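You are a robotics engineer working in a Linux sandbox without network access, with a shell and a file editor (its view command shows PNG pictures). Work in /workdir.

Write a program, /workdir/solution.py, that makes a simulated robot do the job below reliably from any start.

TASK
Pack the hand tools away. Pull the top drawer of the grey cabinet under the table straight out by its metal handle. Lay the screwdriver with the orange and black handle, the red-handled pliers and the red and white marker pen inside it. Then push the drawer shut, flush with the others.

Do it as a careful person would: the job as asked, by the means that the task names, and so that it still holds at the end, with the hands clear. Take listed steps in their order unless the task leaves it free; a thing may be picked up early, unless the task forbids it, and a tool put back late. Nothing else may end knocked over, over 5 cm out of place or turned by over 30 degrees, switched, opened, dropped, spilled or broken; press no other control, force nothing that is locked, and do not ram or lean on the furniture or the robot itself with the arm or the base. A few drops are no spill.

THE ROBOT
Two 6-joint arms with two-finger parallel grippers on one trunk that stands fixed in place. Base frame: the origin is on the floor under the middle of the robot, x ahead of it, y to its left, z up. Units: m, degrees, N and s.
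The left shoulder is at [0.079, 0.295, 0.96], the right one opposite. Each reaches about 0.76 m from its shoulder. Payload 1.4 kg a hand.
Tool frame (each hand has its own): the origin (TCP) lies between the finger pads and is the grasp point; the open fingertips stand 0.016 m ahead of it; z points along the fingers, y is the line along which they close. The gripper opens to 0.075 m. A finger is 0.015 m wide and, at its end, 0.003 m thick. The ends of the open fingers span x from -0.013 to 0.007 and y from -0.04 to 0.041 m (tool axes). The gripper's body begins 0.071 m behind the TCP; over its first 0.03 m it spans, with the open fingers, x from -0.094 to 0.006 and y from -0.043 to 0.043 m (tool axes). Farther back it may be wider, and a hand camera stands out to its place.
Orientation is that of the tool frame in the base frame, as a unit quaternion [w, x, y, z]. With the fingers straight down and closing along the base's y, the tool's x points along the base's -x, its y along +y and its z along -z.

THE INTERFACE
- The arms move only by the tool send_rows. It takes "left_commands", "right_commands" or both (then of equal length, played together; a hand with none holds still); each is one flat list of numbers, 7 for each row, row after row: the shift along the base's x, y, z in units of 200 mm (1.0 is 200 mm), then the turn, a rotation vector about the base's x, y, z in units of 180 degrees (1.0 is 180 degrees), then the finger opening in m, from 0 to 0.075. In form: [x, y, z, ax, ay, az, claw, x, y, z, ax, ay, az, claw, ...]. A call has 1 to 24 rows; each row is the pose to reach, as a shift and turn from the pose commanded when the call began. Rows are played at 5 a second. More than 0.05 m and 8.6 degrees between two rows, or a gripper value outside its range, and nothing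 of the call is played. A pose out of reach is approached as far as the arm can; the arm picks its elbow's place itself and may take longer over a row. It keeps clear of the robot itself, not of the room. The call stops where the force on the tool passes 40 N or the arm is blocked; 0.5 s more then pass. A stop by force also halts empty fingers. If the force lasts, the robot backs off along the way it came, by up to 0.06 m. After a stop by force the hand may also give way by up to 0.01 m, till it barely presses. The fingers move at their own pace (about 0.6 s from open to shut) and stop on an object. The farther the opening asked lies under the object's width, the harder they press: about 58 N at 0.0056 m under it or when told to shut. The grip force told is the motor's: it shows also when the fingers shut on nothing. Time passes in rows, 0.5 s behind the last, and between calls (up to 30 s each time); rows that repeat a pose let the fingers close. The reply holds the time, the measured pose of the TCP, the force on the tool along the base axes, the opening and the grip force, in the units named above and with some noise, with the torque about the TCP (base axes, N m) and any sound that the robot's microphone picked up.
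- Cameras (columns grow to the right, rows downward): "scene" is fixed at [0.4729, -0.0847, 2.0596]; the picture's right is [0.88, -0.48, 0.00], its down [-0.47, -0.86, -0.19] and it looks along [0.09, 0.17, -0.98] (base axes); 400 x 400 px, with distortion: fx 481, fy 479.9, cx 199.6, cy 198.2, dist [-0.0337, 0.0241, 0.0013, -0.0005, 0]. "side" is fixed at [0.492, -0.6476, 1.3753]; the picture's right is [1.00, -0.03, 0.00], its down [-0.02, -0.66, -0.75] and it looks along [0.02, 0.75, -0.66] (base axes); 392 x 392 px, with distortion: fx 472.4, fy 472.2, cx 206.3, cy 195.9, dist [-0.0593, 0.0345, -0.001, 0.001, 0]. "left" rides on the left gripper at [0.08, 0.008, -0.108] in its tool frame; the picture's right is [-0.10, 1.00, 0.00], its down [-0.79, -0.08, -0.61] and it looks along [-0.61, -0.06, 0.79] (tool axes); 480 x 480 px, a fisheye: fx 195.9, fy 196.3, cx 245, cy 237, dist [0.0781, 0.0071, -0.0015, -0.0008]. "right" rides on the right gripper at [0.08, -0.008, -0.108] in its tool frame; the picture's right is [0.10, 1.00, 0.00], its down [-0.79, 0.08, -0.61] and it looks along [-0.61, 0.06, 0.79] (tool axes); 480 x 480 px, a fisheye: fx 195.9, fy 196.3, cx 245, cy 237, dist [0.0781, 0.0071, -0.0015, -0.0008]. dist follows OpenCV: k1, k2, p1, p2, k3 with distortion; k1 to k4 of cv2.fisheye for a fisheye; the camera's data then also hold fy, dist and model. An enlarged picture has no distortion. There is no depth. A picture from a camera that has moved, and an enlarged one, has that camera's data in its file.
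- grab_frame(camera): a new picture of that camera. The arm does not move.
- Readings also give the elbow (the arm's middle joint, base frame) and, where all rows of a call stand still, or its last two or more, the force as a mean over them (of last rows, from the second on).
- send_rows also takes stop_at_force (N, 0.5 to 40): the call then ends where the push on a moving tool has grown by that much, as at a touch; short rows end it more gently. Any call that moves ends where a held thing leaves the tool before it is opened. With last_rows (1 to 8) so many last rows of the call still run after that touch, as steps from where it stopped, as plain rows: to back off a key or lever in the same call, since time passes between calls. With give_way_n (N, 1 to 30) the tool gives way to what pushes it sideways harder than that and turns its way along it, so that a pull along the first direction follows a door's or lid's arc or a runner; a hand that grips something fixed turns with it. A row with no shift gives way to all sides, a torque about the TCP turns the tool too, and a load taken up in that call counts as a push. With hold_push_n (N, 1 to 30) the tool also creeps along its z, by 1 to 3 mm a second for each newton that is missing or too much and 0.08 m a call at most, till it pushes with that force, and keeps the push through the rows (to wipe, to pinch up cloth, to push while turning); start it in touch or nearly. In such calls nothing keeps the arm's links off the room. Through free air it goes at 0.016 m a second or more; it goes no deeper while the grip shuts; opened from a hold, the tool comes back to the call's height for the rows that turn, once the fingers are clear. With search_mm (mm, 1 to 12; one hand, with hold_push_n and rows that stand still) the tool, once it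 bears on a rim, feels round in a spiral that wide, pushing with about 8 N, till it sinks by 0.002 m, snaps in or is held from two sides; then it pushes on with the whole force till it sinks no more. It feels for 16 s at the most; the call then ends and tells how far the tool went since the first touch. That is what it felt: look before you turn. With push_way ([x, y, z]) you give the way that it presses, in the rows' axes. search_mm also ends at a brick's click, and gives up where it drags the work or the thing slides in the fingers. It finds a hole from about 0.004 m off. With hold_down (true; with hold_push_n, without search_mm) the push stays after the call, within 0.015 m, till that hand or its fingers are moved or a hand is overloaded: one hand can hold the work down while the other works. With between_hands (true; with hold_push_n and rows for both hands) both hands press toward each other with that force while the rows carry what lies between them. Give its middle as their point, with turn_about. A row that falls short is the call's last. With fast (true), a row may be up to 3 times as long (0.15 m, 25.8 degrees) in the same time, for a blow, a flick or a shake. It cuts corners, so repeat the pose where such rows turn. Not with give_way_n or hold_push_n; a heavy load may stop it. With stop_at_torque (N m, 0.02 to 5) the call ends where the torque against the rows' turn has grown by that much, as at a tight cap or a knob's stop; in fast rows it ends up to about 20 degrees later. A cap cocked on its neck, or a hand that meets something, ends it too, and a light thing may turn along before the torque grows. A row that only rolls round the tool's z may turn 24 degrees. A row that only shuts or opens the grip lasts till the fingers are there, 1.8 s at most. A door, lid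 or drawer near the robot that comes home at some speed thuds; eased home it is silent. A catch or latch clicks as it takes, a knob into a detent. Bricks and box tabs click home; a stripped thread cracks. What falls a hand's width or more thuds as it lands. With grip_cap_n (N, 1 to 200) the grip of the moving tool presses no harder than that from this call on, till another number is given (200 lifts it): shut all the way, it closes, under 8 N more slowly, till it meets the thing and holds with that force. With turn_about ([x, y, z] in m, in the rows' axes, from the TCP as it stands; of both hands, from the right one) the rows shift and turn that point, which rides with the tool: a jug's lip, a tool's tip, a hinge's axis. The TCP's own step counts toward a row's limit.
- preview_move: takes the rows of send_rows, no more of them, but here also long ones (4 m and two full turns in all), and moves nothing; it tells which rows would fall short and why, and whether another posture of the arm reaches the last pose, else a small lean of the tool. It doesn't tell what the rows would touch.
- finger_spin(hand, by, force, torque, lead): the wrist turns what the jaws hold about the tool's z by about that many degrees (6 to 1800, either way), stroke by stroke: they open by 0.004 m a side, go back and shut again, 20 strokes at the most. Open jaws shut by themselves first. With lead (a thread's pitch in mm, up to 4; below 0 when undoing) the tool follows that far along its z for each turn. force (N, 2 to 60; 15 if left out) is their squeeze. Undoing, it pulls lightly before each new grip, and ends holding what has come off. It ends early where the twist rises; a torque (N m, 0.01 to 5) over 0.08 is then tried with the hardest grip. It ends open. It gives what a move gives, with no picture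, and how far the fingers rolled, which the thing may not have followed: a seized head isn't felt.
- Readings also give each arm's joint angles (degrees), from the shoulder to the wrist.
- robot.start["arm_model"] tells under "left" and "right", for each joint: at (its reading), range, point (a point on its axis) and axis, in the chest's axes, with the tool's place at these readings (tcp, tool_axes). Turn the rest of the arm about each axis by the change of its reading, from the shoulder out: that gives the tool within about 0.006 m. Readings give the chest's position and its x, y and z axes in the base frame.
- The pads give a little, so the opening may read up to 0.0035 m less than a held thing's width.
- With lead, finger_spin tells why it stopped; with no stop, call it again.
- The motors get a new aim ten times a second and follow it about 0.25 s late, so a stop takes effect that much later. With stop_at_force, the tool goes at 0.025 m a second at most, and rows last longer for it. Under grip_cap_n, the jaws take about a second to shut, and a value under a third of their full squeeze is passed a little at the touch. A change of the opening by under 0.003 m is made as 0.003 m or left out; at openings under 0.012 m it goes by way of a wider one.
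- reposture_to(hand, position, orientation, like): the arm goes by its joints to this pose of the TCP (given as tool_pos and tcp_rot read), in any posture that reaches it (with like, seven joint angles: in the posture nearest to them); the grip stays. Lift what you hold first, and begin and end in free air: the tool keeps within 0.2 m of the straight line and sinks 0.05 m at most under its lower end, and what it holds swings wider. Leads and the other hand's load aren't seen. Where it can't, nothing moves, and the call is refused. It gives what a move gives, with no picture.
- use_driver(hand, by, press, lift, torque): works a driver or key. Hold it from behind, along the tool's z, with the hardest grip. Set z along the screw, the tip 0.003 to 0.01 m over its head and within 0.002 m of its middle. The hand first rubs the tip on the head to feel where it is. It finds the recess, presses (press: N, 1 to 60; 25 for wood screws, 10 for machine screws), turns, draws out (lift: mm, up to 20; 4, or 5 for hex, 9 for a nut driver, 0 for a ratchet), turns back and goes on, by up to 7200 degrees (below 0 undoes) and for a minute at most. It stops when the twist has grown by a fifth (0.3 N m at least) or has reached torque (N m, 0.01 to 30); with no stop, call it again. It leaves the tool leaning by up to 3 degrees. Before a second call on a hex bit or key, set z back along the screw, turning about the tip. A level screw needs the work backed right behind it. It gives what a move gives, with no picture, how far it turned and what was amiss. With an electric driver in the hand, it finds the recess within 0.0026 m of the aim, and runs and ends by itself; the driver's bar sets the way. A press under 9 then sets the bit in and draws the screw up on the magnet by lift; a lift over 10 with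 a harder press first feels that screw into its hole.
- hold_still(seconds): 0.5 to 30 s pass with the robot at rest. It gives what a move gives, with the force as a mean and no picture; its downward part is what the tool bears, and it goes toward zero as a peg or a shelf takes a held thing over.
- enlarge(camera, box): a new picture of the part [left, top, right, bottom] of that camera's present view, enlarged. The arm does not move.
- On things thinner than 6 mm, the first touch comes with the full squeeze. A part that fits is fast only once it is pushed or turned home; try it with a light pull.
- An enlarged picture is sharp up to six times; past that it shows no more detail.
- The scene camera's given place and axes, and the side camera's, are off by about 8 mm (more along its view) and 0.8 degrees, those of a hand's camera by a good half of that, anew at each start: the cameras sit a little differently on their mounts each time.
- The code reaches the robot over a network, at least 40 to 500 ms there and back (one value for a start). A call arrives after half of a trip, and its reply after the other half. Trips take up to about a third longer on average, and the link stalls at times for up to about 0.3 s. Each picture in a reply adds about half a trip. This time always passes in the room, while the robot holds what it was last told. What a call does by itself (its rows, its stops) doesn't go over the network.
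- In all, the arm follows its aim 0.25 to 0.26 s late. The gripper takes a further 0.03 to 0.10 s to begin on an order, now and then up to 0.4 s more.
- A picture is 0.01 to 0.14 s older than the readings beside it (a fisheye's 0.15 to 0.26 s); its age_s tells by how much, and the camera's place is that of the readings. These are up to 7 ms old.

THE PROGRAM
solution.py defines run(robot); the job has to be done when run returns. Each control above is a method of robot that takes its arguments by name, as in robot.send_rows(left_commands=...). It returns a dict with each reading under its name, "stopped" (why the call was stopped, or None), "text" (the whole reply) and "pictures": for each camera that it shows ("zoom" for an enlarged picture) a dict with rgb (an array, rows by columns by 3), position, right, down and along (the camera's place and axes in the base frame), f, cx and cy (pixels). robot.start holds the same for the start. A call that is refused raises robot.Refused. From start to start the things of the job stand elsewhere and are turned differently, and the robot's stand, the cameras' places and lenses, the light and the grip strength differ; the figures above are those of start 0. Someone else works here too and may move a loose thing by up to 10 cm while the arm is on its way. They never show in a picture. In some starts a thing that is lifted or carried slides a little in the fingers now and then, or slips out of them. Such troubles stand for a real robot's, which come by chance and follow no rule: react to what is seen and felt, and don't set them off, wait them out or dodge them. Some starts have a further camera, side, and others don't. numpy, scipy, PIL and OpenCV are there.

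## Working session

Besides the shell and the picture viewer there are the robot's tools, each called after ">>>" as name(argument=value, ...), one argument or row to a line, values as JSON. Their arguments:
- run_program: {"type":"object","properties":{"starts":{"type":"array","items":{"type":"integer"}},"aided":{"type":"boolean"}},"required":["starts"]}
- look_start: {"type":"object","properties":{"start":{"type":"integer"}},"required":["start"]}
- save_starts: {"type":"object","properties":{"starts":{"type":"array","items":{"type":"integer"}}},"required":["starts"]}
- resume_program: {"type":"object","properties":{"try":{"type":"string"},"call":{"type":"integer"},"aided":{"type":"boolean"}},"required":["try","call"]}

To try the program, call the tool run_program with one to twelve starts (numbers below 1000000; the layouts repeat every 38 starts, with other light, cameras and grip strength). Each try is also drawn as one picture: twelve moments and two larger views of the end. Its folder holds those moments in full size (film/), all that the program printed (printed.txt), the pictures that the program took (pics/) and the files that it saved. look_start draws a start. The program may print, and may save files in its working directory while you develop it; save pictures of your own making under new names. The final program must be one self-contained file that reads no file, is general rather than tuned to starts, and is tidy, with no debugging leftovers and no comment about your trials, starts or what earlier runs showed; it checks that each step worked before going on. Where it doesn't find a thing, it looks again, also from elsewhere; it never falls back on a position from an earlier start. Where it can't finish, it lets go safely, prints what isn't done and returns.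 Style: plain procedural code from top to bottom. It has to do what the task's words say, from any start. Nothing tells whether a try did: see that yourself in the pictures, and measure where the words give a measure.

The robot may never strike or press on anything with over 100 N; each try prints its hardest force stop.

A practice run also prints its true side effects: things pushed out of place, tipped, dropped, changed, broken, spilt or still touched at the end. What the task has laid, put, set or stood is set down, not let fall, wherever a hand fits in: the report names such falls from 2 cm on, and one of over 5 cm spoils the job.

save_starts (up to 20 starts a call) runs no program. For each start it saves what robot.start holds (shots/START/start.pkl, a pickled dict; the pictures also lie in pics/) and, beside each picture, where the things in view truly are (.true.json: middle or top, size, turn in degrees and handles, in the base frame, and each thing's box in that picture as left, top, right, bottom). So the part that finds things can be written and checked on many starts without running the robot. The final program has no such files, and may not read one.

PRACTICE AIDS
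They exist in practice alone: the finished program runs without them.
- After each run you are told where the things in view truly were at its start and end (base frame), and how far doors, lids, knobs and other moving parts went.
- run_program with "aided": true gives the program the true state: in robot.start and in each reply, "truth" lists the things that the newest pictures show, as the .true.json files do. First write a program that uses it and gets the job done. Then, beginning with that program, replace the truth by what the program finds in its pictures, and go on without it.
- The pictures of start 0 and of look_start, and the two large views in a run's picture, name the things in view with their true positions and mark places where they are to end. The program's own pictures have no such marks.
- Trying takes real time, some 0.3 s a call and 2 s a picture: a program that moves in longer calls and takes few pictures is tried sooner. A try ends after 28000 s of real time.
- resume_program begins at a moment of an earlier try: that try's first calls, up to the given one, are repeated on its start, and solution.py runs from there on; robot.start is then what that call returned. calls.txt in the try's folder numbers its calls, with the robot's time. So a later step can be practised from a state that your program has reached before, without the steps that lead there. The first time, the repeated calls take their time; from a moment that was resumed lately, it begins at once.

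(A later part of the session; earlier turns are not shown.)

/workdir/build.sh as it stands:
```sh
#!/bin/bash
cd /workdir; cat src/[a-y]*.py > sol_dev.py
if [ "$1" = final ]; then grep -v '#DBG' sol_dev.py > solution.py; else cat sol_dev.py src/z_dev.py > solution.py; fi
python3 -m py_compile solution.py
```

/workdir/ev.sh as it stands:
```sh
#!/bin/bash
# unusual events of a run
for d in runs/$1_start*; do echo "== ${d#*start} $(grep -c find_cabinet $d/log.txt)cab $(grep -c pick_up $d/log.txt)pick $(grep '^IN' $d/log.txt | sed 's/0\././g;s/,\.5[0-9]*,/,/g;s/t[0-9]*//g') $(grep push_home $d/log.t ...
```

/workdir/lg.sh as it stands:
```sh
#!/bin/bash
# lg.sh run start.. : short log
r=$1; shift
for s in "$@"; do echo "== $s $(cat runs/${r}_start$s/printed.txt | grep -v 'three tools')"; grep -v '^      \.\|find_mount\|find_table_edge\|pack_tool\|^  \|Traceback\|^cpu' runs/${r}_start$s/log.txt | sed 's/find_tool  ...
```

>>> run_program(
  starts=[425,415,80,41],
  aided=true,
)

```text
start 425: the program ran to its end; ended at 79 s after 40 calls; force stops 0; side effects: none; picture: runs/060_start425/film.png
truly, at the start (base frame, m): top drawer middle [0.55, 0.168, 0.537], slid to 0.0 (shut 0.0, open 0.315); cross screwdriver middle [0.408, 0.282, 0.775], turned 160.0 degrees; pliers middle [0.57, 0.508, 0.768], turned -65.0 degrees; marker pen middle [0.513, 0.118, 0.769], turned -143.0 degrees; parts brush middle [0.523, 0.439, 0.768], turned -37.0 degrees; sponge middle [0.665, 0.326, 0.776]; scorched armature middle [0.366, 0.623, 0.768], turned -53.0 degrees
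truly, at the end (base frame, m): top drawer middle [0.339, -0.042, 0.537], slid to 0.2976 (shut 0.0, open 0.315); cross screwdriver middle [0.408, 0.282, 0.775], turned 160.0 degrees; top drawer inside top [0.391, 0.01, 0.516], turned -45.0 degrees; pliers middle [0.57, 0.508, 0.768], turned -65.0 degrees; marker pen middle [0.513, 0.118, 0.769], turned -143.0 degrees; hex key middle [0.314, -0.068, 0.518], turned -35.0 degrees; motor armature middle [0.219, 0.793, 0.774], turned -107.0 degrees; motor armature middle [0.225, 0.784, 0.765], turned -150.0 degrees; split tyre middle [0.346, 0.651, 0.767], turned -45.0 degrees; parts box lid middle [0.199, 0.834, 0.786], turned to 6.8 degrees (shut 0.0, open 172.0); scorched armature middle [0.366, 0.623, 0.768], turned -53.0 degrees; parts box middle [0.199, 0.832, 0.77], turned -45.0 degrees; chipped motor magnet middle [0.366, 0.685, 0.768], turned -45.0 degrees; parts tray middle [0.385, 0.64, 0.767], turned -45.0 degrees; motor armature middle [0.394, 0.661, 0.768], turned -25.0 degrees; rear wheelset middle [0.419, 0.625, 0.769], turned -70.0 degrees
truly, parts that move: top drawer slides from 0 (shut) to 315 (open) mm: 0 at the start, 0 to 297.6 on the way, 297.6 at the end; parts box lid turns from 0 (shut) to 172 (open) degrees: 6.8 at the start, 6.8 to 6.8 on the way, 6.8 at the end; gauss meter button slides from 0 (shut) to 3 (open) mm: -0 at the start, -0 to -0 on the way, -0 at the end; second drawer slides from 0 (shut) to 315 (open) mm: 0 at the start, 0 to 0 on the way, 0 at the end; third drawer slides from 0 (shut) to 315 (open) mm: 0 at the start, 0 to 0 on the way, 0 at the end; fourth drawer slides from 0 (shut) to 315 (open) mm: 0 at the start, 0 to 0 on the way, 0 at the end

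start 415: the program ran to its end; ended at 54 s after 25 calls; force stops 0; side effects: none; picture: runs/060_start415/film.png
truly, at the start (base frame, m): top drawer middle [0.585, 0.062, 0.537], slid to 0.0 (shut 0.0, open 0.315); cross screwdriver middle [0.441, 0.242, 0.775], turned 142.0 degrees; pliers middle [0.673, 0.405, 0.768], turned 62.0 degrees; marker pen middle [0.477, 0.037, 0.769], turned -180.0 degrees; parts brush middle [0.559, 0.332, 0.768], turned -37.0 degrees; sponge middle [0.7, 0.219, 0.776]; scorched armature middle [0.401, 0.517, 0.768], turned -53.0 degrees; rear wheelset middle [0.454, 0.519, 0.769], turned -70.0 degrees; parts tray middle [0.421, 0.534, 0.767], turned -45.0 degrees; split tyre middle [0.382, 0.544, 0.767], turned -45.0 degrees; motor armature middle [0.43, 0.555, 0.768], turned -25.0 degrees; chipped motor magnet middle [0.402, 0.578, 0.768], turned -45.0 degrees
truly, at the end (base frame, m): top drawer middle [0.374, -0.149, 0.537], slid to 0.2989 (shut 0.0, open 0.315); cross screwdriver middle [0.441, 0.242, 0.775], turned 142.0 degrees; top drawer inside top [0.426, -0.097, 0.516], turned -45.0 degrees; pliers middle [0.673, 0.405, 0.768], turned 62.0 degrees; marker pen middle [0.477, 0.037, 0.769], turned -180.0 degrees; hex key middle [0.348, -0.175, 0.518], turned -35.0 degrees; parts box lid middle [0.235, 0.727, 0.786], turned to 6.8 degrees (shut 0.0, open 172.0); parts box middle [0.235, 0.726, 0.77], turned -45.0 degrees; split tyre middle [0.382, 0.544, 0.767], turned -45.0 degrees; chipped motor magnet middle [0.402, 0.578, 0.768], turned -45.0 degrees; scorched armature middle [0.401, 0.517, 0.768], turned -53.0 degrees; parts tray middle [0.421, 0.534, 0.767], turned -45.0 degrees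; motor armature middle [0.43, 0.555, 0.768], turned -25.0 degrees; rear wheelset middle [0.454, 0.519, 0.769], turned -70.0 degrees; gauss meter button middle [0.494, 0.654, 0.787], slid to -0.0 (shut 0.0, open 0.003)
truly, parts that move: top drawer slides from 0 (shut) to 315 (open) mm: 0 at the start, 0 to 298.9 on the way, 298.9 at the end; parts box lid turns from 0 (shut) to 172 (open) degrees: 6.8 at the start, 6.8 to 6.8 on the way, 6.8 at the end; gauss meter button slides from 0 (shut) to 3 (open) mm: -0 at the start, -0 to -0 on the way, -0 at the end; second drawer slides from 0 (shut) to 315 (open) mm: 0 at the start, 0 to 0 on the way, 0 at the end; third drawer slides from 0 (shut) to 315 (open) mm: 0 at the start, 0 to 0 on the way, 0 at the end; fourth drawer slides from 0 (shut) to 315 (open) mm: 0 at the start, 0 to 0 on the way, 0 at the end

start 80: the program ran to its end; ended at 50 s after 21 calls; force stops 0; side effects: none; picture: runs/060_start80/film.png
truly, at the start (base frame, m): top drawer middle [0.656, 0.133, 0.537], slid to 0.0 (shut 0.0, open 0.315); cross screwdriver middle [0.323, 0.298, 0.775], turned 106.0 degrees; pliers middle [0.702, 0.476, 0.768], turned 123.0 degrees; marker pen middle [0.715, 0.035, 0.769], turned -121.0 degrees
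truly, at the end (base frame, m): top drawer middle [0.45, -0.073, 0.537], slid to 0.2914 (shut 0.0, open 0.315); cross screwdriver middle [0.323, 0.298, 0.775], turned 106.0 degrees; top drawer inside top [0.502, -0.021, 0.516], turned -45.0 degrees; pliers middle [0.702, 0.476, 0.768], turned 123.0 degrees; marker pen middle [0.715, 0.035, 0.769], turned -121.0 degrees; hex key middle [0.424, -0.099, 0.518], turned -35.0 degrees; parts box latch middle [0.279, 0.774, 0.782], turned to 13.0 degrees (shut 0.0, open 110.0); motor magnet middle [0.307, 0.771, 0.772], turned -141.0 degrees; slot car tyre middle [0.293, 0.78, 0.767], turned -38.0 degrees; motor magnet middle [0.315, 0.768, 0.772], turned -51.0 degrees; motor armature middle [0.326, 0.758, 0.774], turned -107.0 degrees; motor end bell middle [0.273, 0.812, 0.773], turned -42.0 degrees; parts box lid middle [0.306, 0.798, 0.786], turned to 6.8 degrees (shut 0.0, open 172.0); motor armature middle [0.332, 0.749, 0.765], turned -150.0 degrees; motor armature middle [0.336, 0.759, 0.769], turned -56.0 degrees; parts box middle [0.306, 0.797, 0.77], turned -45.0 degrees
truly, parts that move: top drawer slides from 0 (shut) to 315 (open) mm: 0 at the start, 0 to 291.4 on the way, 291.4 at the end; parts box latch turns from 0 (shut) to 110 (open) degrees: 13 at the start, 13 to 13 on the way, 13 at the end; parts box lid turns from 0 (shut) to 172 (open) degrees: 6.8 at the start, 6.8 to 6.8 on the way, 6.8 at the end; second drawer slides from 0 (shut) to 315 (open) mm: 0 at the start, 0 to 0 on the way, 0 at the end; third drawer slides from 0 (shut) to 315 (open) mm: 0 at the start, 0 to 0 on the way, 0 at the end; fourth drawer slides from 0 (shut) to 315 (open) mm: 0 at the start, 0 to 0 on the way, 0 at the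 end

start 41: the program ran to its end; ended at 48 s after 21 calls; force stops 0; side effects: none; picture: runs/060_start41/film.png
truly, at the start (base frame, m): top drawer middle [0.621, 0.168, 0.537], slid to 0.0 (shut 0.0, open 0.315); cross screwdriver middle [0.395, 0.364, 0.775], turned -35.0 degrees; pliers middle [0.754, 0.474, 0.768], turned -49.0 degrees; marker pen middle [0.607, 0.147, 0.769], turned -14.0 degrees; parts brush middle [0.594, 0.439, 0.768], turned -37.0 degrees; sponge middle [0.735, 0.326, 0.776]; cleaning rag middle [0.646, 0.192, 0.623], its own corners [[0.487, 0.183, 0.623], [0.648, 0.036, 0.624], [0.797, 0.198, 0.623], [0.636, 0.345, 0.624]], 100% lying open; scorched armature middle [0.436, 0.623, 0.768], turned -53.0 degrees
truly, at the end (base frame, m): top drawer middle [0.412, -0.04, 0.537], slid to 0.2946 (shut 0.0, open 0.315); cross screwdriver middle [0.395, 0.364, 0.775], turned -35.0 degrees; top drawer inside top [0.464, 0.012, 0.516], turned -45.0 degrees; pliers middle [0.754, 0.474, 0.768], turned -49.0 degrees; marker pen middle [0.607, 0.147, 0.769], turned -14.0 degrees; hex key middle [0.386, -0.066, 0.518], turned -35.0 degrees; parts box latch middle [0.244, 0.81, 0.782], turned to 13.0 degrees (shut 0.0, open 110.0); parts box lid middle [0.27, 0.834, 0.786], turned to 6.8 degrees (shut 0.0, open 172.0); slot car chassis middle [0.283, 0.828, 0.771], turned -45.0 degrees; parts box middle [0.27, 0.832, 0.77], turned -45.0 degrees; split tyre middle [0.417, 0.651, 0.767], turned -45.0 degrees; scorched armature middle [0.436, 0.623, 0.768], turned -53.0 degrees; chipped motor magnet middle [0.437, 0.685, 0.768], turned -45.0 degrees; parts tray middle [0.456, 0.64, 0.767], turned -45.0 degrees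; motor armature middle [0.465, 0.661, 0.768], turned -25.0 degrees; rear wheelset middle [0.489, 0.625, 0.769], turned -70.0 degrees
truly, parts that move: top drawer slides from 0 (shut) to 315 (open) mm: 0 at the start, 0 to 294.6 on the way, 294.6 at the end; parts box latch turns from 0 (shut) to 110 (open) degrees: 13 at the start, 13 to 13 on the way, 13 at the end; parts box lid turns from 0 (shut) to 172 (open) degrees: 6.8 at the start, 6.8 to 6.8 on the way, 6.8 at the end; second drawer slides from 0 (shut) to 315 (open) mm: 0 at the start, 0 to 0 on the way, 0 at the end; third drawer slides from 0 (shut) to 315 (open) mm: 0 at the start, 0 to 0 on the way, 0 at the end; fourth drawer slides from 0 (shut) to 315 (open) mm: 0 at the start, 0 to 0 on the way, 0 at the end
```

```bash
cd /workdir && ./build.sh final; for d in runs/060_*; do echo == $d; grep -v '^      \.\|find_mount\|table_edge' $d/log.txt | cut -c1-150; done
```

```text
== runs/060_start41
7 find_cabinet (<0.507,0.057,0.003,-136> 0.880) ERR<0.002,-0.002,0.003,-1>
10 find_cabinet (<0.503,0.059,0.006,-136> 0.861) ERR<0.003,-0.006,0.006,-1>
slide 1 0.089 True
slide 2 0.096 True
slide 3 0.143 True
slide 4 0.193 True
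slide 5 0.242 True
slide 6 0.297 True
21 open_drawer None 0.297 true 0.2946
cpu 7 calls 21
== runs/060_start415
7 find_cabinet (<0.470,-0.045,-0.003,-135> 0.747) ERR<-0.000,-0.005,-0.003,-0>
10 find_cabinet (<0.477,-0.049,-0.015,-135> 0.823) ERR<-0.002,0.003,-0.015,-0>
13 find_cabinet (<0.479,-0.051,-0.015,-135> 0.835) ERR<-0.002,0.005,-0.015,-0>
slide 1 0.044 True
slide 2 0.14 True
slide 3 0.148 True
slide 4 0.196 True
slide 5 0.248 True
slide 6 0.305 True
25 open_drawer None 0.305 true 0.2989
cpu 9 calls 25
== runs/060_start425
7 find_cabinet (<0.438,0.067,0.008,-136> 0.791) ERR<-0.007,-0.007,0.008,-1>
10 find_cabinet (<0.423,0.081,0.038,-136> 0.747) ERR<-0.006,-0.027,0.038,-1>
13 find_cabinet (<0.423,0.082,0.040,-136> 0.785) ERR<-0.007,-0.028,0.040,-1>
slide 1 0.046 True
slide 2 0.098 True
slide 3 0.15 True
slide 4 0.2 True
slide 5 0.249 True
!! 22 run/_exp/open_drawer/pull_out/slide_along/slide_along stopped in row 5 (right hand): the held thing left the tool; the comma
slide 6 0.309 False
27 find_drawer (-0.003 0.019) 
## moved 28 hex key [6. 6. 0.] 0.0
slide 7 0.269 True
slide 8 0.27 True
slide 9 0.274 True
slide 10 0.281 True
slide 11 0.29 True
slide 12 0.3 True
40 open_drawer None 0.300 true 0.2976
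cpu 10 calls 40
== runs/060_start80
7 find_cabinet (<0.539,0.026,-0.007,-136> 0.734) ERR<0.000,-0.007,-0.007,-1>
10 find_cabinet (<0.544,0.029,-0.013,-136> 0.741) ERR<-0.006,-0.006,-0.013,-1>
slide 1 0.04 True
slide 2 0.087 True
slide 3 0.137 True
slide 4 0.242 True
slide 5 0.246 True
slide 6 0.299 True
21 open_drawer None 0.299 true 0.2914
cpu 7 calls 21
```

```bash
cd /workdir && ./build.sh final && cp solution.py final_v6.py && rm -rf src_v6 && cp -r src src_v6 && ./build.sh
```

```text
(no output)
```

>>> run_program(
  starts=[421,422,424,425,427],
  aided=true,
)

```text
start 421: the program ran to its end; ended at 462 s after 223 calls; force stops 0; side effects: none; picture: runs/061_start421/film.png
truly, at the start (base frame, m): top drawer middle [0.621, 0.168, 0.537], slid to 0.0 (shut 0.0, open 0.315); cross screwdriver middle [0.395, 0.364, 0.775], turned -35.0 degrees; pliers middle [0.754, 0.474, 0.768], turned -49.0 degrees; marker pen middle [0.607, 0.147, 0.769], turned -14.0 degrees; parts brush middle [0.594, 0.439, 0.768], turned -37.0 degrees; scorched armature middle [0.436, 0.623, 0.768], turned -53.0 degrees; split tyre middle [0.417, 0.651, 0.767], turned -45.0 degrees; rear wheelset middle [0.489, 0.625, 0.769], turned -70.0 degrees; parts tray middle [0.456, 0.64, 0.767], turned -45.0 degrees; motor armature middle [0.465, 0.661, 0.768], turned -25.0 degrees; chipped motor magnet middle [0.437, 0.685, 0.768], turned -45.0 degrees; sponge middle [0.735, 0.326, 0.776]
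truly, at the end (base frame, m): top drawer middle [0.621, 0.168, 0.537], slid to -0.0 (shut 0.0, open 0.315); cross screwdriver middle [0.637, 0.253, 0.531], turned 48.0 degrees; pliers middle [0.688, 0.191, 0.523], turned 48.0 degrees; marker pen middle [0.677, 0.24, 0.525], turned 45.0 degrees; parts box latch middle [0.244, 0.81, 0.782], turned to 13.0 degrees (shut 0.0, open 110.0); parts box lid middle [0.27, 0.834, 0.786], turned to 6.8 degrees (shut 0.0, open 172.0); brush holder middle [0.312, 0.801, 0.769], turned -45.0 degrees; slot car chassis middle [0.283, 0.828, 0.771], turned -45.0 degrees; parts box middle [0.27, 0.832, 0.77], turned -45.0 degrees; body clip middle [0.319, 0.815, 0.769], turned -45.0 degrees; parts tray middle [0.456, 0.64, 0.767], turned -45.0 degrees; rear wheelset middle [0.489, 0.625, 0.769], turned -70.0 degrees
truly, parts that move: top drawer slides from 0 (shut) to 315 (open) mm: 0 at the start, 0 to 294.4 on the way, -0 at the end; parts box latch turns from 0 (shut) to 110 (open) degrees: 13 at the start, 13 to 13 on the way, 13 at the end; parts box lid turns from 0 (shut) to 172 (open) degrees: 6.8 at the start, 6.8 to 6.8 on the way, 6.8 at the end; second drawer slides from 0 (shut) to 315 (open) mm: 0 at the start, 0 to 0 on the way, 0 at the end; third drawer slides from 0 (shut) to 315 (open) mm: 0 at the start, 0 to 0 on the way, 0 at the end; fourth drawer slides from 0 (shut) to 315 (open) mm: 0 at the start, 0 to 0 on the way, 0 at the end; armature tester button slides from 0 (shut) to 3 (open) mm: -0 at the start, -0 to -0 on the way, -0 at the end; gauss meter button slides from 0 (shut) to 3 (open) mm: -0 at the start, -0 to -0 on the way, -0 at the end
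The three tools are in the drawer, and it is shut.

start 422: the program ran to its end; ended at 455 s after 234 calls; force stops 0; side effects: none; picture: runs/061_start422/film.png
truly, at the start (base frame, m): top drawer middle [0.656, 0.133, 0.537], slid to 0.0 (shut 0.0, open 0.315); cross screwdriver middle [0.323, 0.298, 0.775], turned 106.0 degrees; pliers middle [0.702, 0.476, 0.768], turned 123.0 degrees; marker pen middle [0.715, 0.035, 0.769], turned -121.0 degrees; parts brush middle [0.629, 0.403, 0.768], turned -37.0 degrees; scorched armature middle [0.472, 0.588, 0.768], turned -53.0 degrees; sponge middle [0.771, 0.29, 0.776]; cleaning rag middle [0.682, 0.156, 0.623], its own corners [[0.523, 0.148, 0.623], [0.684, 0.001, 0.624], [0.833, 0.162, 0.623], [0.672, 0.309, 0.624]], 100% lying open; rear wheelset middle [0.525, 0.59, 0.769], turned -70.0 degrees
truly, at the end (base frame, m): top drawer middle [0.656, 0.133, 0.537], slid to 0.0003 (shut 0.0, open 0.315); cross screwdriver middle [0.673, 0.224, 0.531], turned 60.0 degrees; pliers middle [0.773, 0.149, 0.523], turned 51.0 degrees; marker pen middle [0.719, 0.209, 0.526], turned -123.0 degrees; parts box lid middle [0.306, 0.798, 0.786], turned to 6.8 degrees (shut 0.0, open 172.0); brush holder middle [0.348, 0.766, 0.769], turned -45.0 degrees; body clip middle [0.354, 0.78, 0.769], turned -45.0 degrees; split tyre middle [0.452, 0.615, 0.767], turned -45.0 degrees; scorched armature middle [0.472, 0.588, 0.768], turned -53.0 degrees; parts tray middle [0.491, 0.605, 0.767], turned -45.0 degrees; motor armature middle [0.5, 0.626, 0.768], turned -25.0 degrees; rear wheelset middle [0.525, 0.59, 0.769], turned -70.0 degrees
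truly, parts that move: top drawer slides from 0 (shut) to 315 (open) mm: 0 at the start, 0 to 292.2 on the way, 0.3 at the end; parts box lid turns from 0 (shut) to 172 (open) degrees: 6.8 at the start, 6.8 to 6.8 on the way, 6.8 at the end; second drawer slides from 0 (shut) to 315 (open) mm: 0 at the start, 0 to 0 on the way, 0 at the end; third drawer slides from 0 (shut) to 315 (open) mm: 0 at the start, 0 to 0 on the way, 0 at the end; fourth drawer slides from 0 (shut) to 315 (open) mm: 0 at the start, 0 to 0 on the way, 0 at the end; armature tester button slides from 0 (shut) to 3 (open) mm: -0 at the start, -0 to -0 on the way, -0 at the end; parts box latch turns from 0 (shut) to 110 (open) degrees: 13 at the start, 13 to 13 on the way, 13 at the end; cleaner start button slides from 0 (shut) to 3 (open) mm: -0 at the start, -0 to -0 on the way, -0 at the end
The three tools are in the drawer, and it is shut.

start 424: the program ran to its end; ended at 553 s after 289 calls; force stops 0; side effects: none; picture: runs/061_start424/film.png
truly, at the start (base frame, m): top drawer middle [0.656, 0.062, 0.537], slid to 0.0 (shut 0.0, open 0.315); cross screwdriver middle [0.402, 0.328, 0.775], turned 30.0 degrees; pliers middle [0.707, 0.38, 0.768], turned 110.0 degrees; marker pen middle [0.602, 0.014, 0.769], turned -139.0 degrees; parts brush middle [0.629, 0.333, 0.768], turned -37.0 degrees; scorched armature middle [0.472, 0.517, 0.768], turned -53.0 degrees; rear wheelset middle [0.525, 0.519, 0.769], turned -70.0 degrees; split tyre middle [0.452, 0.545, 0.767], turned -45.0 degrees; parts tray middle [0.491, 0.534, 0.767], turned -45.0 degrees; sponge middle [0.771, 0.22, 0.776]
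truly, at the end (base frame, m): top drawer middle [0.656, 0.062, 0.537], slid to 0.0002 (shut 0.0, open 0.315); cross screwdriver middle [0.706, 0.135, 0.531], turned 59.0 degrees; pliers middle [0.752, 0.088, 0.523], turned 49.0 degrees; marker pen middle [0.751, 0.098, 0.534], turned -134.0 degrees; parts box latch middle [0.279, 0.704, 0.782], turned to 13.0 degrees (shut 0.0, open 110.0); motor end bell middle [0.273, 0.741, 0.773], turned -42.0 degrees; motor bulkhead middle [0.28, 0.732, 0.766], turned 39.0 degrees; parts box lid middle [0.306, 0.728, 0.786], turned to 6.8 degrees (shut 0.0, open 172.0); parts box middle [0.305, 0.726, 0.77], turned -45.0 degrees; slot car chassis middle [0.319, 0.722, 0.771], turned -45.0 degrees; short rear axle middle [0.291, 0.768, 0.774], turned -51.0 degrees; slot car chassis middle [0.327, 0.729, 0.771], turned -45.0 degrees; brush holder middle [0.348, 0.695, 0.769], turned -45.0 degrees; slot car chassis middle [0.333, 0.736, 0.771], turned -45.0 degrees; body clip middle [0.354, 0.709, 0.769], turned -45.0 degrees; throttle plunger middle [0.107, 0.914, 0.81], slid to -0.0 (shut 0.0, open 0.013)
truly, parts that move: top drawer slides from 0 (shut) to 315 (open) mm: 0 at the start, 0 to 303.6 on the way, 0.2 at the end; second drawer slides from 0 (shut) to 315 (open) mm: 0 at the start, 0 to 0 on the way, 0 at the end; third drawer slides from 0 (shut) to 315 (open) mm: 0 at the start, 0 to 0 on the way, 0 at the end; fourth drawer slides from 0 (shut) to 315 (open) mm: 0 at the start, 0 to 0 on the way, 0 at the end; fifth drawer slides from 0 (shut) to 315 (open) mm: 0 at the start, 0 to 0 on the way, 0 at the end; armature tester button slides from 0 (shut) to 3 (open) mm: -0 at the start, -0 to -0 on the way, -0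 at the end; gauss meter button slides from 0 (shut) to 3 (open) mm: -0 at the start, -0 to -0 on the way, -0 at the end; parts box latch turns from 0 (shut) to 110 (open) degrees: 13 at the start, 13 to 13 on the way, 13 at the end
The three tools are in the drawer, and it is shut.

start 425: the program ran to its end; ended at 445 s after 209 calls; force stops 0; side effects: none; picture: runs/061_start425/film.png
truly, at the start (base frame, m): top drawer middle [0.55, 0.168, 0.537], slid to 0.0 (shut 0.0, open 0.315); cross screwdriver middle [0.408, 0.282, 0.775], turned 160.0 degrees; pliers middle [0.57, 0.508, 0.768], turned -65.0 degrees; marker pen middle [0.513, 0.118, 0.769], turned -143.0 degrees; parts brush middle [0.523, 0.439, 0.768], turned -37.0 degrees; sponge middle [0.665, 0.326, 0.776]; scorched armature middle [0.366, 0.623, 0.768], turned -53.0 degrees
truly, at the end (base frame, m): top drawer middle [0.55, 0.168, 0.537], slid to -0.0 (shut 0.0, open 0.315); cross screwdriver middle [0.589, 0.247, 0.531], turned 45.0 degrees; pliers middle [0.611, 0.174, 0.524], turned -138.0 degrees; marker pen middle [0.61, 0.233, 0.525], turned -135.0 degrees; parts box latch middle [0.173, 0.81, 0.782], turned to 13.0 degrees (shut 0.0, open 110.0); motor armature middle [0.219, 0.793, 0.774], turned -107.0 degrees; motor armature middle [0.217, 0.787, 0.765], turned -120.0 degrees; motor armature middle [0.225, 0.784, 0.765], turned -150.0 degrees; split tyre middle [0.346, 0.651, 0.767], turned -45.0 degrees; slot car tyre middle [0.191, 0.82, 0.772], turned -1.0 degrees; brush holder middle [0.242, 0.801, 0.769], turned -45.0 degrees; parts box lid middle [0.199, 0.834, 0.786], turned to 6.8 degrees (shut 0.0, open 172.0); scorched armature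 middle [0.366, 0.623, 0.768], turned -53.0 degrees; slot car chassis middle [0.213, 0.828, 0.771], turned -45.0 degrees; motor bulkhead middle [0.174, 0.838, 0.766], turned 39.0 degrees; parts box middle [0.199, 0.832, 0.77], turned -45.0 degrees
truly, parts that move: top drawer slides from 0 (shut) to 315 (open) mm: 0 at the start, 0 to 295.5 on the way, -0 at the end; parts box lid turns from 0 (shut) to 172 (open) degrees: 6.8 at the start, 6.8 to 6.8 on the way, 6.8 at the end; gauss meter button slides from 0 (shut) to 3 (open) mm: -0 at the start, -0 to -0 on the way, -0 at the end; second drawer slides from 0 (shut) to 315 (open) mm: 0 at the start, 0 to 0 on the way, 0 at the end; third drawer slides from 0 (shut) to 315 (open) mm: 0 at the start, 0 to 0 on the way, 0 at the end; fourth drawer slides from 0 (shut) to 315 (open) mm: 0 at the start, 0 to 0 on the way, 0 at the end; bench scale tare button slides from 0 (shut) to 2 (open) mm: -0 at the start, -0 to -0 on the way, -0 at the end; armature tester button slides from 0 (shut) to 3 (open) mm: -0 at the start, -0 to -0 on the way, -0 at the end
The three tools are in the drawer, and it is shut.

start 427: the program ran to its end; ended at 508 s after 228 calls; force stops 0; side effects: none; picture: runs/061_start427/film.png
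truly, at the start (base frame, m): top drawer middle [0.585, 0.062, 0.537], slid to 0.0 (shut 0.0, open 0.315); cross screwdriver middle [0.355, 0.181, 0.775], turned -177.0 degrees; pliers middle [0.735, 0.375, 0.768], turned 123.0 degrees; marker pen middle [0.528, 0.042, 0.769], turned -94.0 degrees; parts brush middle [0.559, 0.332, 0.768], turned -37.0 degrees; scorched armature middle [0.401, 0.517, 0.768], turned -53.0 degrees
truly, at the end (base frame, m): top drawer middle [0.585, 0.062, 0.537], slid to -0.0 (shut 0.0, open 0.315); cross screwdriver middle [0.614, 0.119, 0.531], turned 60.0 degrees; pliers middle [0.655, 0.079, 0.524], turned -135.0 degrees; marker pen middle [0.648, 0.132, 0.525], turned -119.0 degrees; parts tray middle [0.421, 0.534, 0.767], turned -45.0 degrees; speed controller middle [0.042, 0.919, 0.779], turned -45.0 degrees; rear wheelset middle [0.454, 0.519, 0.769], turned -70.0 degrees
truly, parts that move: top drawer slides from 0 (shut) to 315 (open) mm: 0 at the start, 0 to 291.6 on the way, -0 at the end; gauss meter button slides from 0 (shut) to 3 (open) mm: -0 at the start, -0 to -0 on the way, -0 at the end; second drawer slides from 0 (shut) to 315 (open) mm: 0 at the start, 0 to 0 on the way, 0 at the end; third drawer slides from 0 (shut) to 315 (open) mm: 0 at the start, 0 to 0 on the way, 0 at the end; fourth drawer slides from 0 (shut) to 315 (open) mm: 0 at the start, 0 to 0 on the way, 0 at the end; armature tester button slides from 0 (shut) to 3 (open) mm: -0 at the start, -0 to -0 on the way, -0 at the end; bench scale tare button slides from 0 (shut) to 2 (open) mm: -0 at the start, -0 to -0 on the way, -0 at the end; cleaner start button slides from 0 (shut) to 3 (open) mm: -0 at the start, -0 to -0 on the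 way, -0 at the end
The three tools are in the drawer, and it is shut.
```

```bash
cd /workdir && ./build.sh final; ./ev.sh 061
```

```text
== 421 2cab 4pick IN <.066,-.049,-177> <.074,.033,-177> <.046,-.011,180> <.173,-.001,101> .2944 True (-0.023 0.057 0.572)
== 422 2cab 4pick IN <.058,-.052,-165> <.039,.071,-174> <.036,-.009,12> <.170,.001,100> .2921 True (-0.029 0.070 0.561)
== 424 2cab 5pick IN <.057,-.016,-166> <.057,.050,-176> <.051,.042,1> <.180,-.000,100> .3008 True (-0.026 0.070 0.579)
 ## moved 159 pliers [2. 57. .] 37.0
== 425 3cab 3pick IN <.054,-.028,180> <.091,.040,-3> <.049,-.003,-0> <.174,-.001,100> .2955 True (-0.028 0.029 0.603)
== 427 2cab 4pick IN <.069,-.021,-165> <.068,.037,-0> <.036,-.005,16> <.165,-.004,101> .2866 True (-0.028 0.075 0.572)
 ## moved 28 cross screwdriver [ 61. -48. -1.] 6.0
```

```bash
cd /workdir && ./lg.sh 061 424; cat > exp/peak.py <<'E'
import glob,re,sys,numpy as np
pat=re.compile(r'\.(\d+) ([lr])(\d+) t\S+ \[(.*?)\] lag \[(.*?)\] rot \[(.*?)\] F \[(.*?)\] gap (\S+) (\S+)')
for f in sorted(glob.glob(f'runs/{sys.argv[1]}_*/log.txt')):
    L=open(f).read().split('\n'); out=[]
    for i,l in enumerate(L):
        k=pat.search(l)
        if k:
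            F=np.array(k[7].split(),float)
            if np.linalg.norm(F)>22:
                nxt=next((x.split()[1] for x in L[i:] if re.match(r'\d+ ',x)),'')
                out.append(f"{k[1]}{k[2]}:{nxt}:{np.linalg.norm(F):.0f}")
    print(f[5:-8],*out)
E
python3 exp/peak.py 061; for s in 421 422 427; do grep -v 'send_rows$\|hold_still$\|grab_frame$' runs/057_start$s/calls.txt | head -3; done
```

```text
== 424 

7 cab ( .608) <.001,-.009,.002,0>
10 cab ( .785) <.004,-.006,.004,0>
21 open_drawer None .302 true .3036
23 scr .72 s <-.008,.020,-.015,0> [L 0 0 0 5 .2 <-.097,-.150,180>] 
26 scr .82 l <-.011,.002,-.015,-1> [L 0 0 0 5 .2 <-.097,-.150,180>] 
29 scr .81 l <-.011,-.001,-.015,-2> fd -.001 
41 scr .69 l <-.010,-.002,-.015,-3>
41 still_there True pick True fd .001 
62 lay True TRUE<-.104,-.152,.775,175>t0
65 scr .75 s <-.001,.019,-.015,1> [R 0 1 0 30 .9 <.060,-.030,-150>] 
69 scr .83 r <.002,.009,-.015,-1> [R 0 1 0 30 .9 <.060,-.030,-150>] 
72 scr .84 r <-.001,.006,-.015,-1> fd .007 
82 scr .70 r <-.012,.001,-.015,-5>
82 still_there True pick True 
94 find_drawer (.002 .002) fd .002 
107 lay True TRUE<.059,-.024,.531,-157>t0
110 scr .74 rD <.006,.002,-.015,-1>
113 pli .77 sp.00 s <.024,.009,-.008,-0> [L 0 5 -25 10 3.8 <-.086,-.180,180>] 
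116 pli .82 sp.00 l <-.004,.012,-.008,-2> [L 0 5 -25 10 3.8 <-.086,-.180,180>] 
119 pli .85 sp.00 l <-.007,.012,-.008,-3> fd .002 
130 pli .81 sp.00 l <-.010,.013,-.008,-3>
130 still_there True pick True fd -.002 
151 lay True TRUE<-.086,-.171,.768,-177>t1
153 pli .80 sp.00 s <.005,.025,-.008,1> [R 0 0 0 35 .9 <.060,.040,165>] 
157 pli .85 sp.01 r <.009,.018,-.008,-0> [R 0 0 0 35 .9 <.060,.040,165>] 
## moved 158 pliers [ 4. 14. .] 8.0
## moved 159 pliers [20. 57. .] 37.0
160 pli .66 sp.04 r <.019,-.002,-.008,-7> [L 0 5 -20 15 2.9 <.060,.050,180>] 
165 pli .82 sp.01 l <-.001,.012,-.008,-3> [L 0 5 -20 15 2.9 <.060,.050,180>] 
168 pli .86 sp.01 l <-.005,.011,-.008,-4> fd .001 
179 pli .81 sp.02 l <-.007,.012,-.008,-3>
179 still_there True pick True 
190 find_drawer (-.007 .000) fd .006 
## moved 198 pliers [ 2. -2. -9.] 1.0
## moved 199 cross screwdriver [-10. 7. .] -1.0
200 lay True TRUE<.057,.050,.523,-176>t1
206 pli .73 sp.00 rD <.009,.012,-.007,-1>
209 mar .81 s <-.008,-.017,-.009,1> [R 180 4 0 40 1.2 <.040,.000,-15>] 
213 mar .82 r <-.012,-.006,-.009,-0> [R 180 4 0 40 1.2 <.040,.000,-15>] 
216 mar .81 r <-.012,-.002,-.009,-1> fd .007 
226 mar .76 r <.005,-.002,-.009,-1>
226 still_there True 
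## moved 229 marker pen [-6. 7. -1.] 3.0 pick True 
238 find_drawer (-.009 .003) fd .034 fd .028 
## moved 248 marker pen [ 4. -5. -7.] 1.0
## moved 249 marker pen [ 3. -12. -8.] 15.0
250 lay True TRUE<.051,.042,.534,1>t89
253 mar .52 rD <-.031,-.014,-.018,-12>
256 mar .52 rD <-.032,-.011,-.018,-10>
259 mar .35 s <.037,-.092,.226,13>
260 mar .26 s <.128,.088,.226,42>
263 mar .52 l <-.778,-.494,.226,130>
266 mar .36 l <.041,-.176,.226,-138>
269 mar .35 l <.042,-.122,.226,-130>
272 mar .33 l <-.709,-.544,.226,-165>
275 mar .43 l <-.763,-.533,.226,-21>
IN <.057,-.016,.531,-166>t22 <.057,.050,.523,-176>t1 <.051,.042,.534,1>t89 <.180,-.000,.518,100>t0 .3008
!! 284 run/shut_drawer/push_home/nudge/reach {'heard': 'click'}
286 push_home True (-.026 .070 .579)
287 shut_drawer True 
061_start421 220r:push_home:24
061_start422 113l:feel_down:25
061_start424 286r:push_home:23
061_start425
061_start427
```

View /workdir/runs/057_start424/film.png

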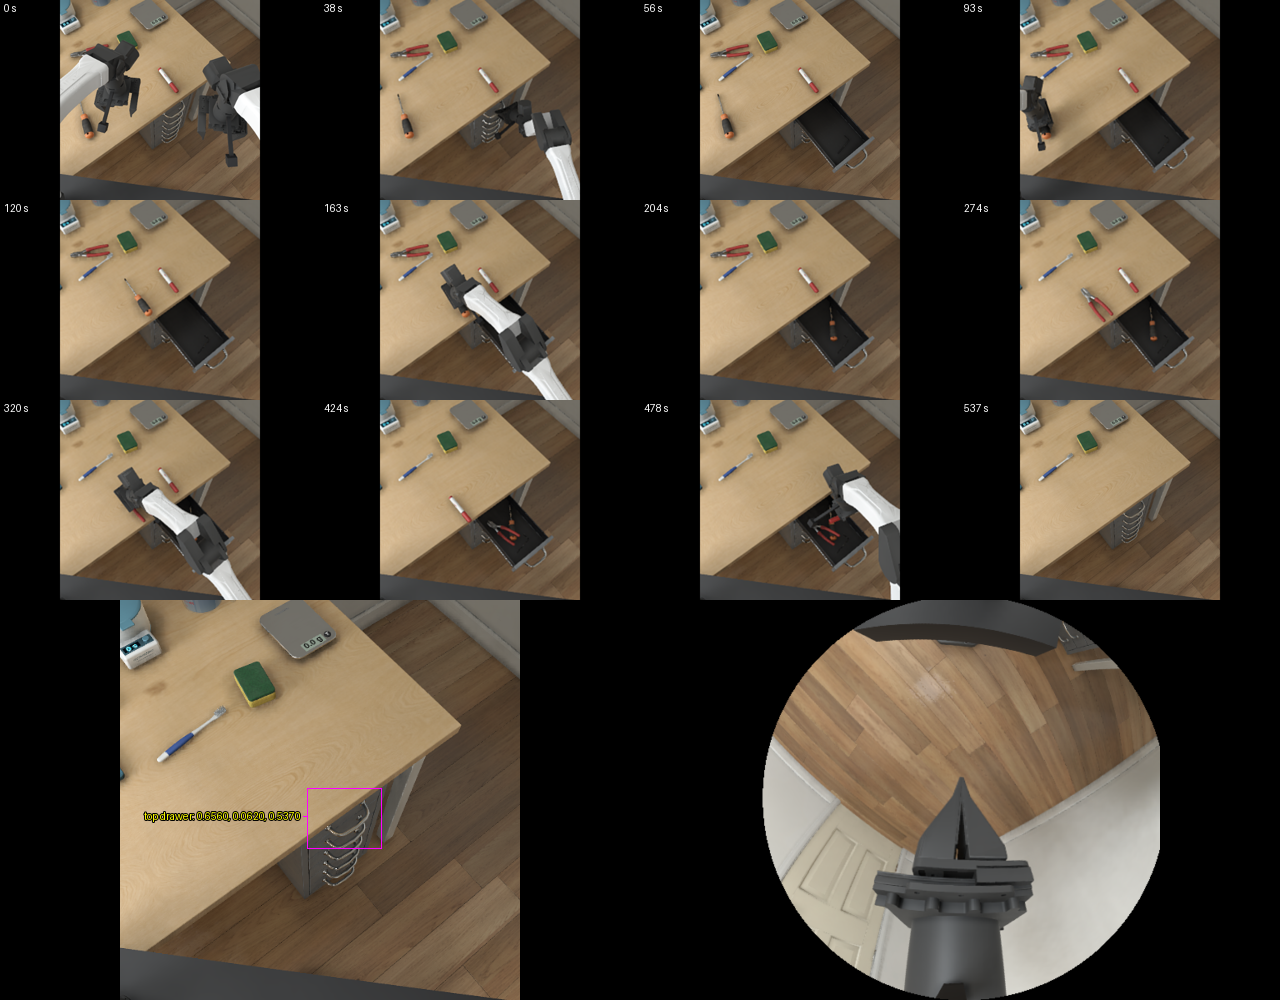

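```bash
cd /workdir && md5sum solution.py final_v6.py
```

```text
ef0310ae77d3283c6d99722e1957482a  solution.py
ef0310ae77d3283c6d99722e1957482a  final_v6.py
```

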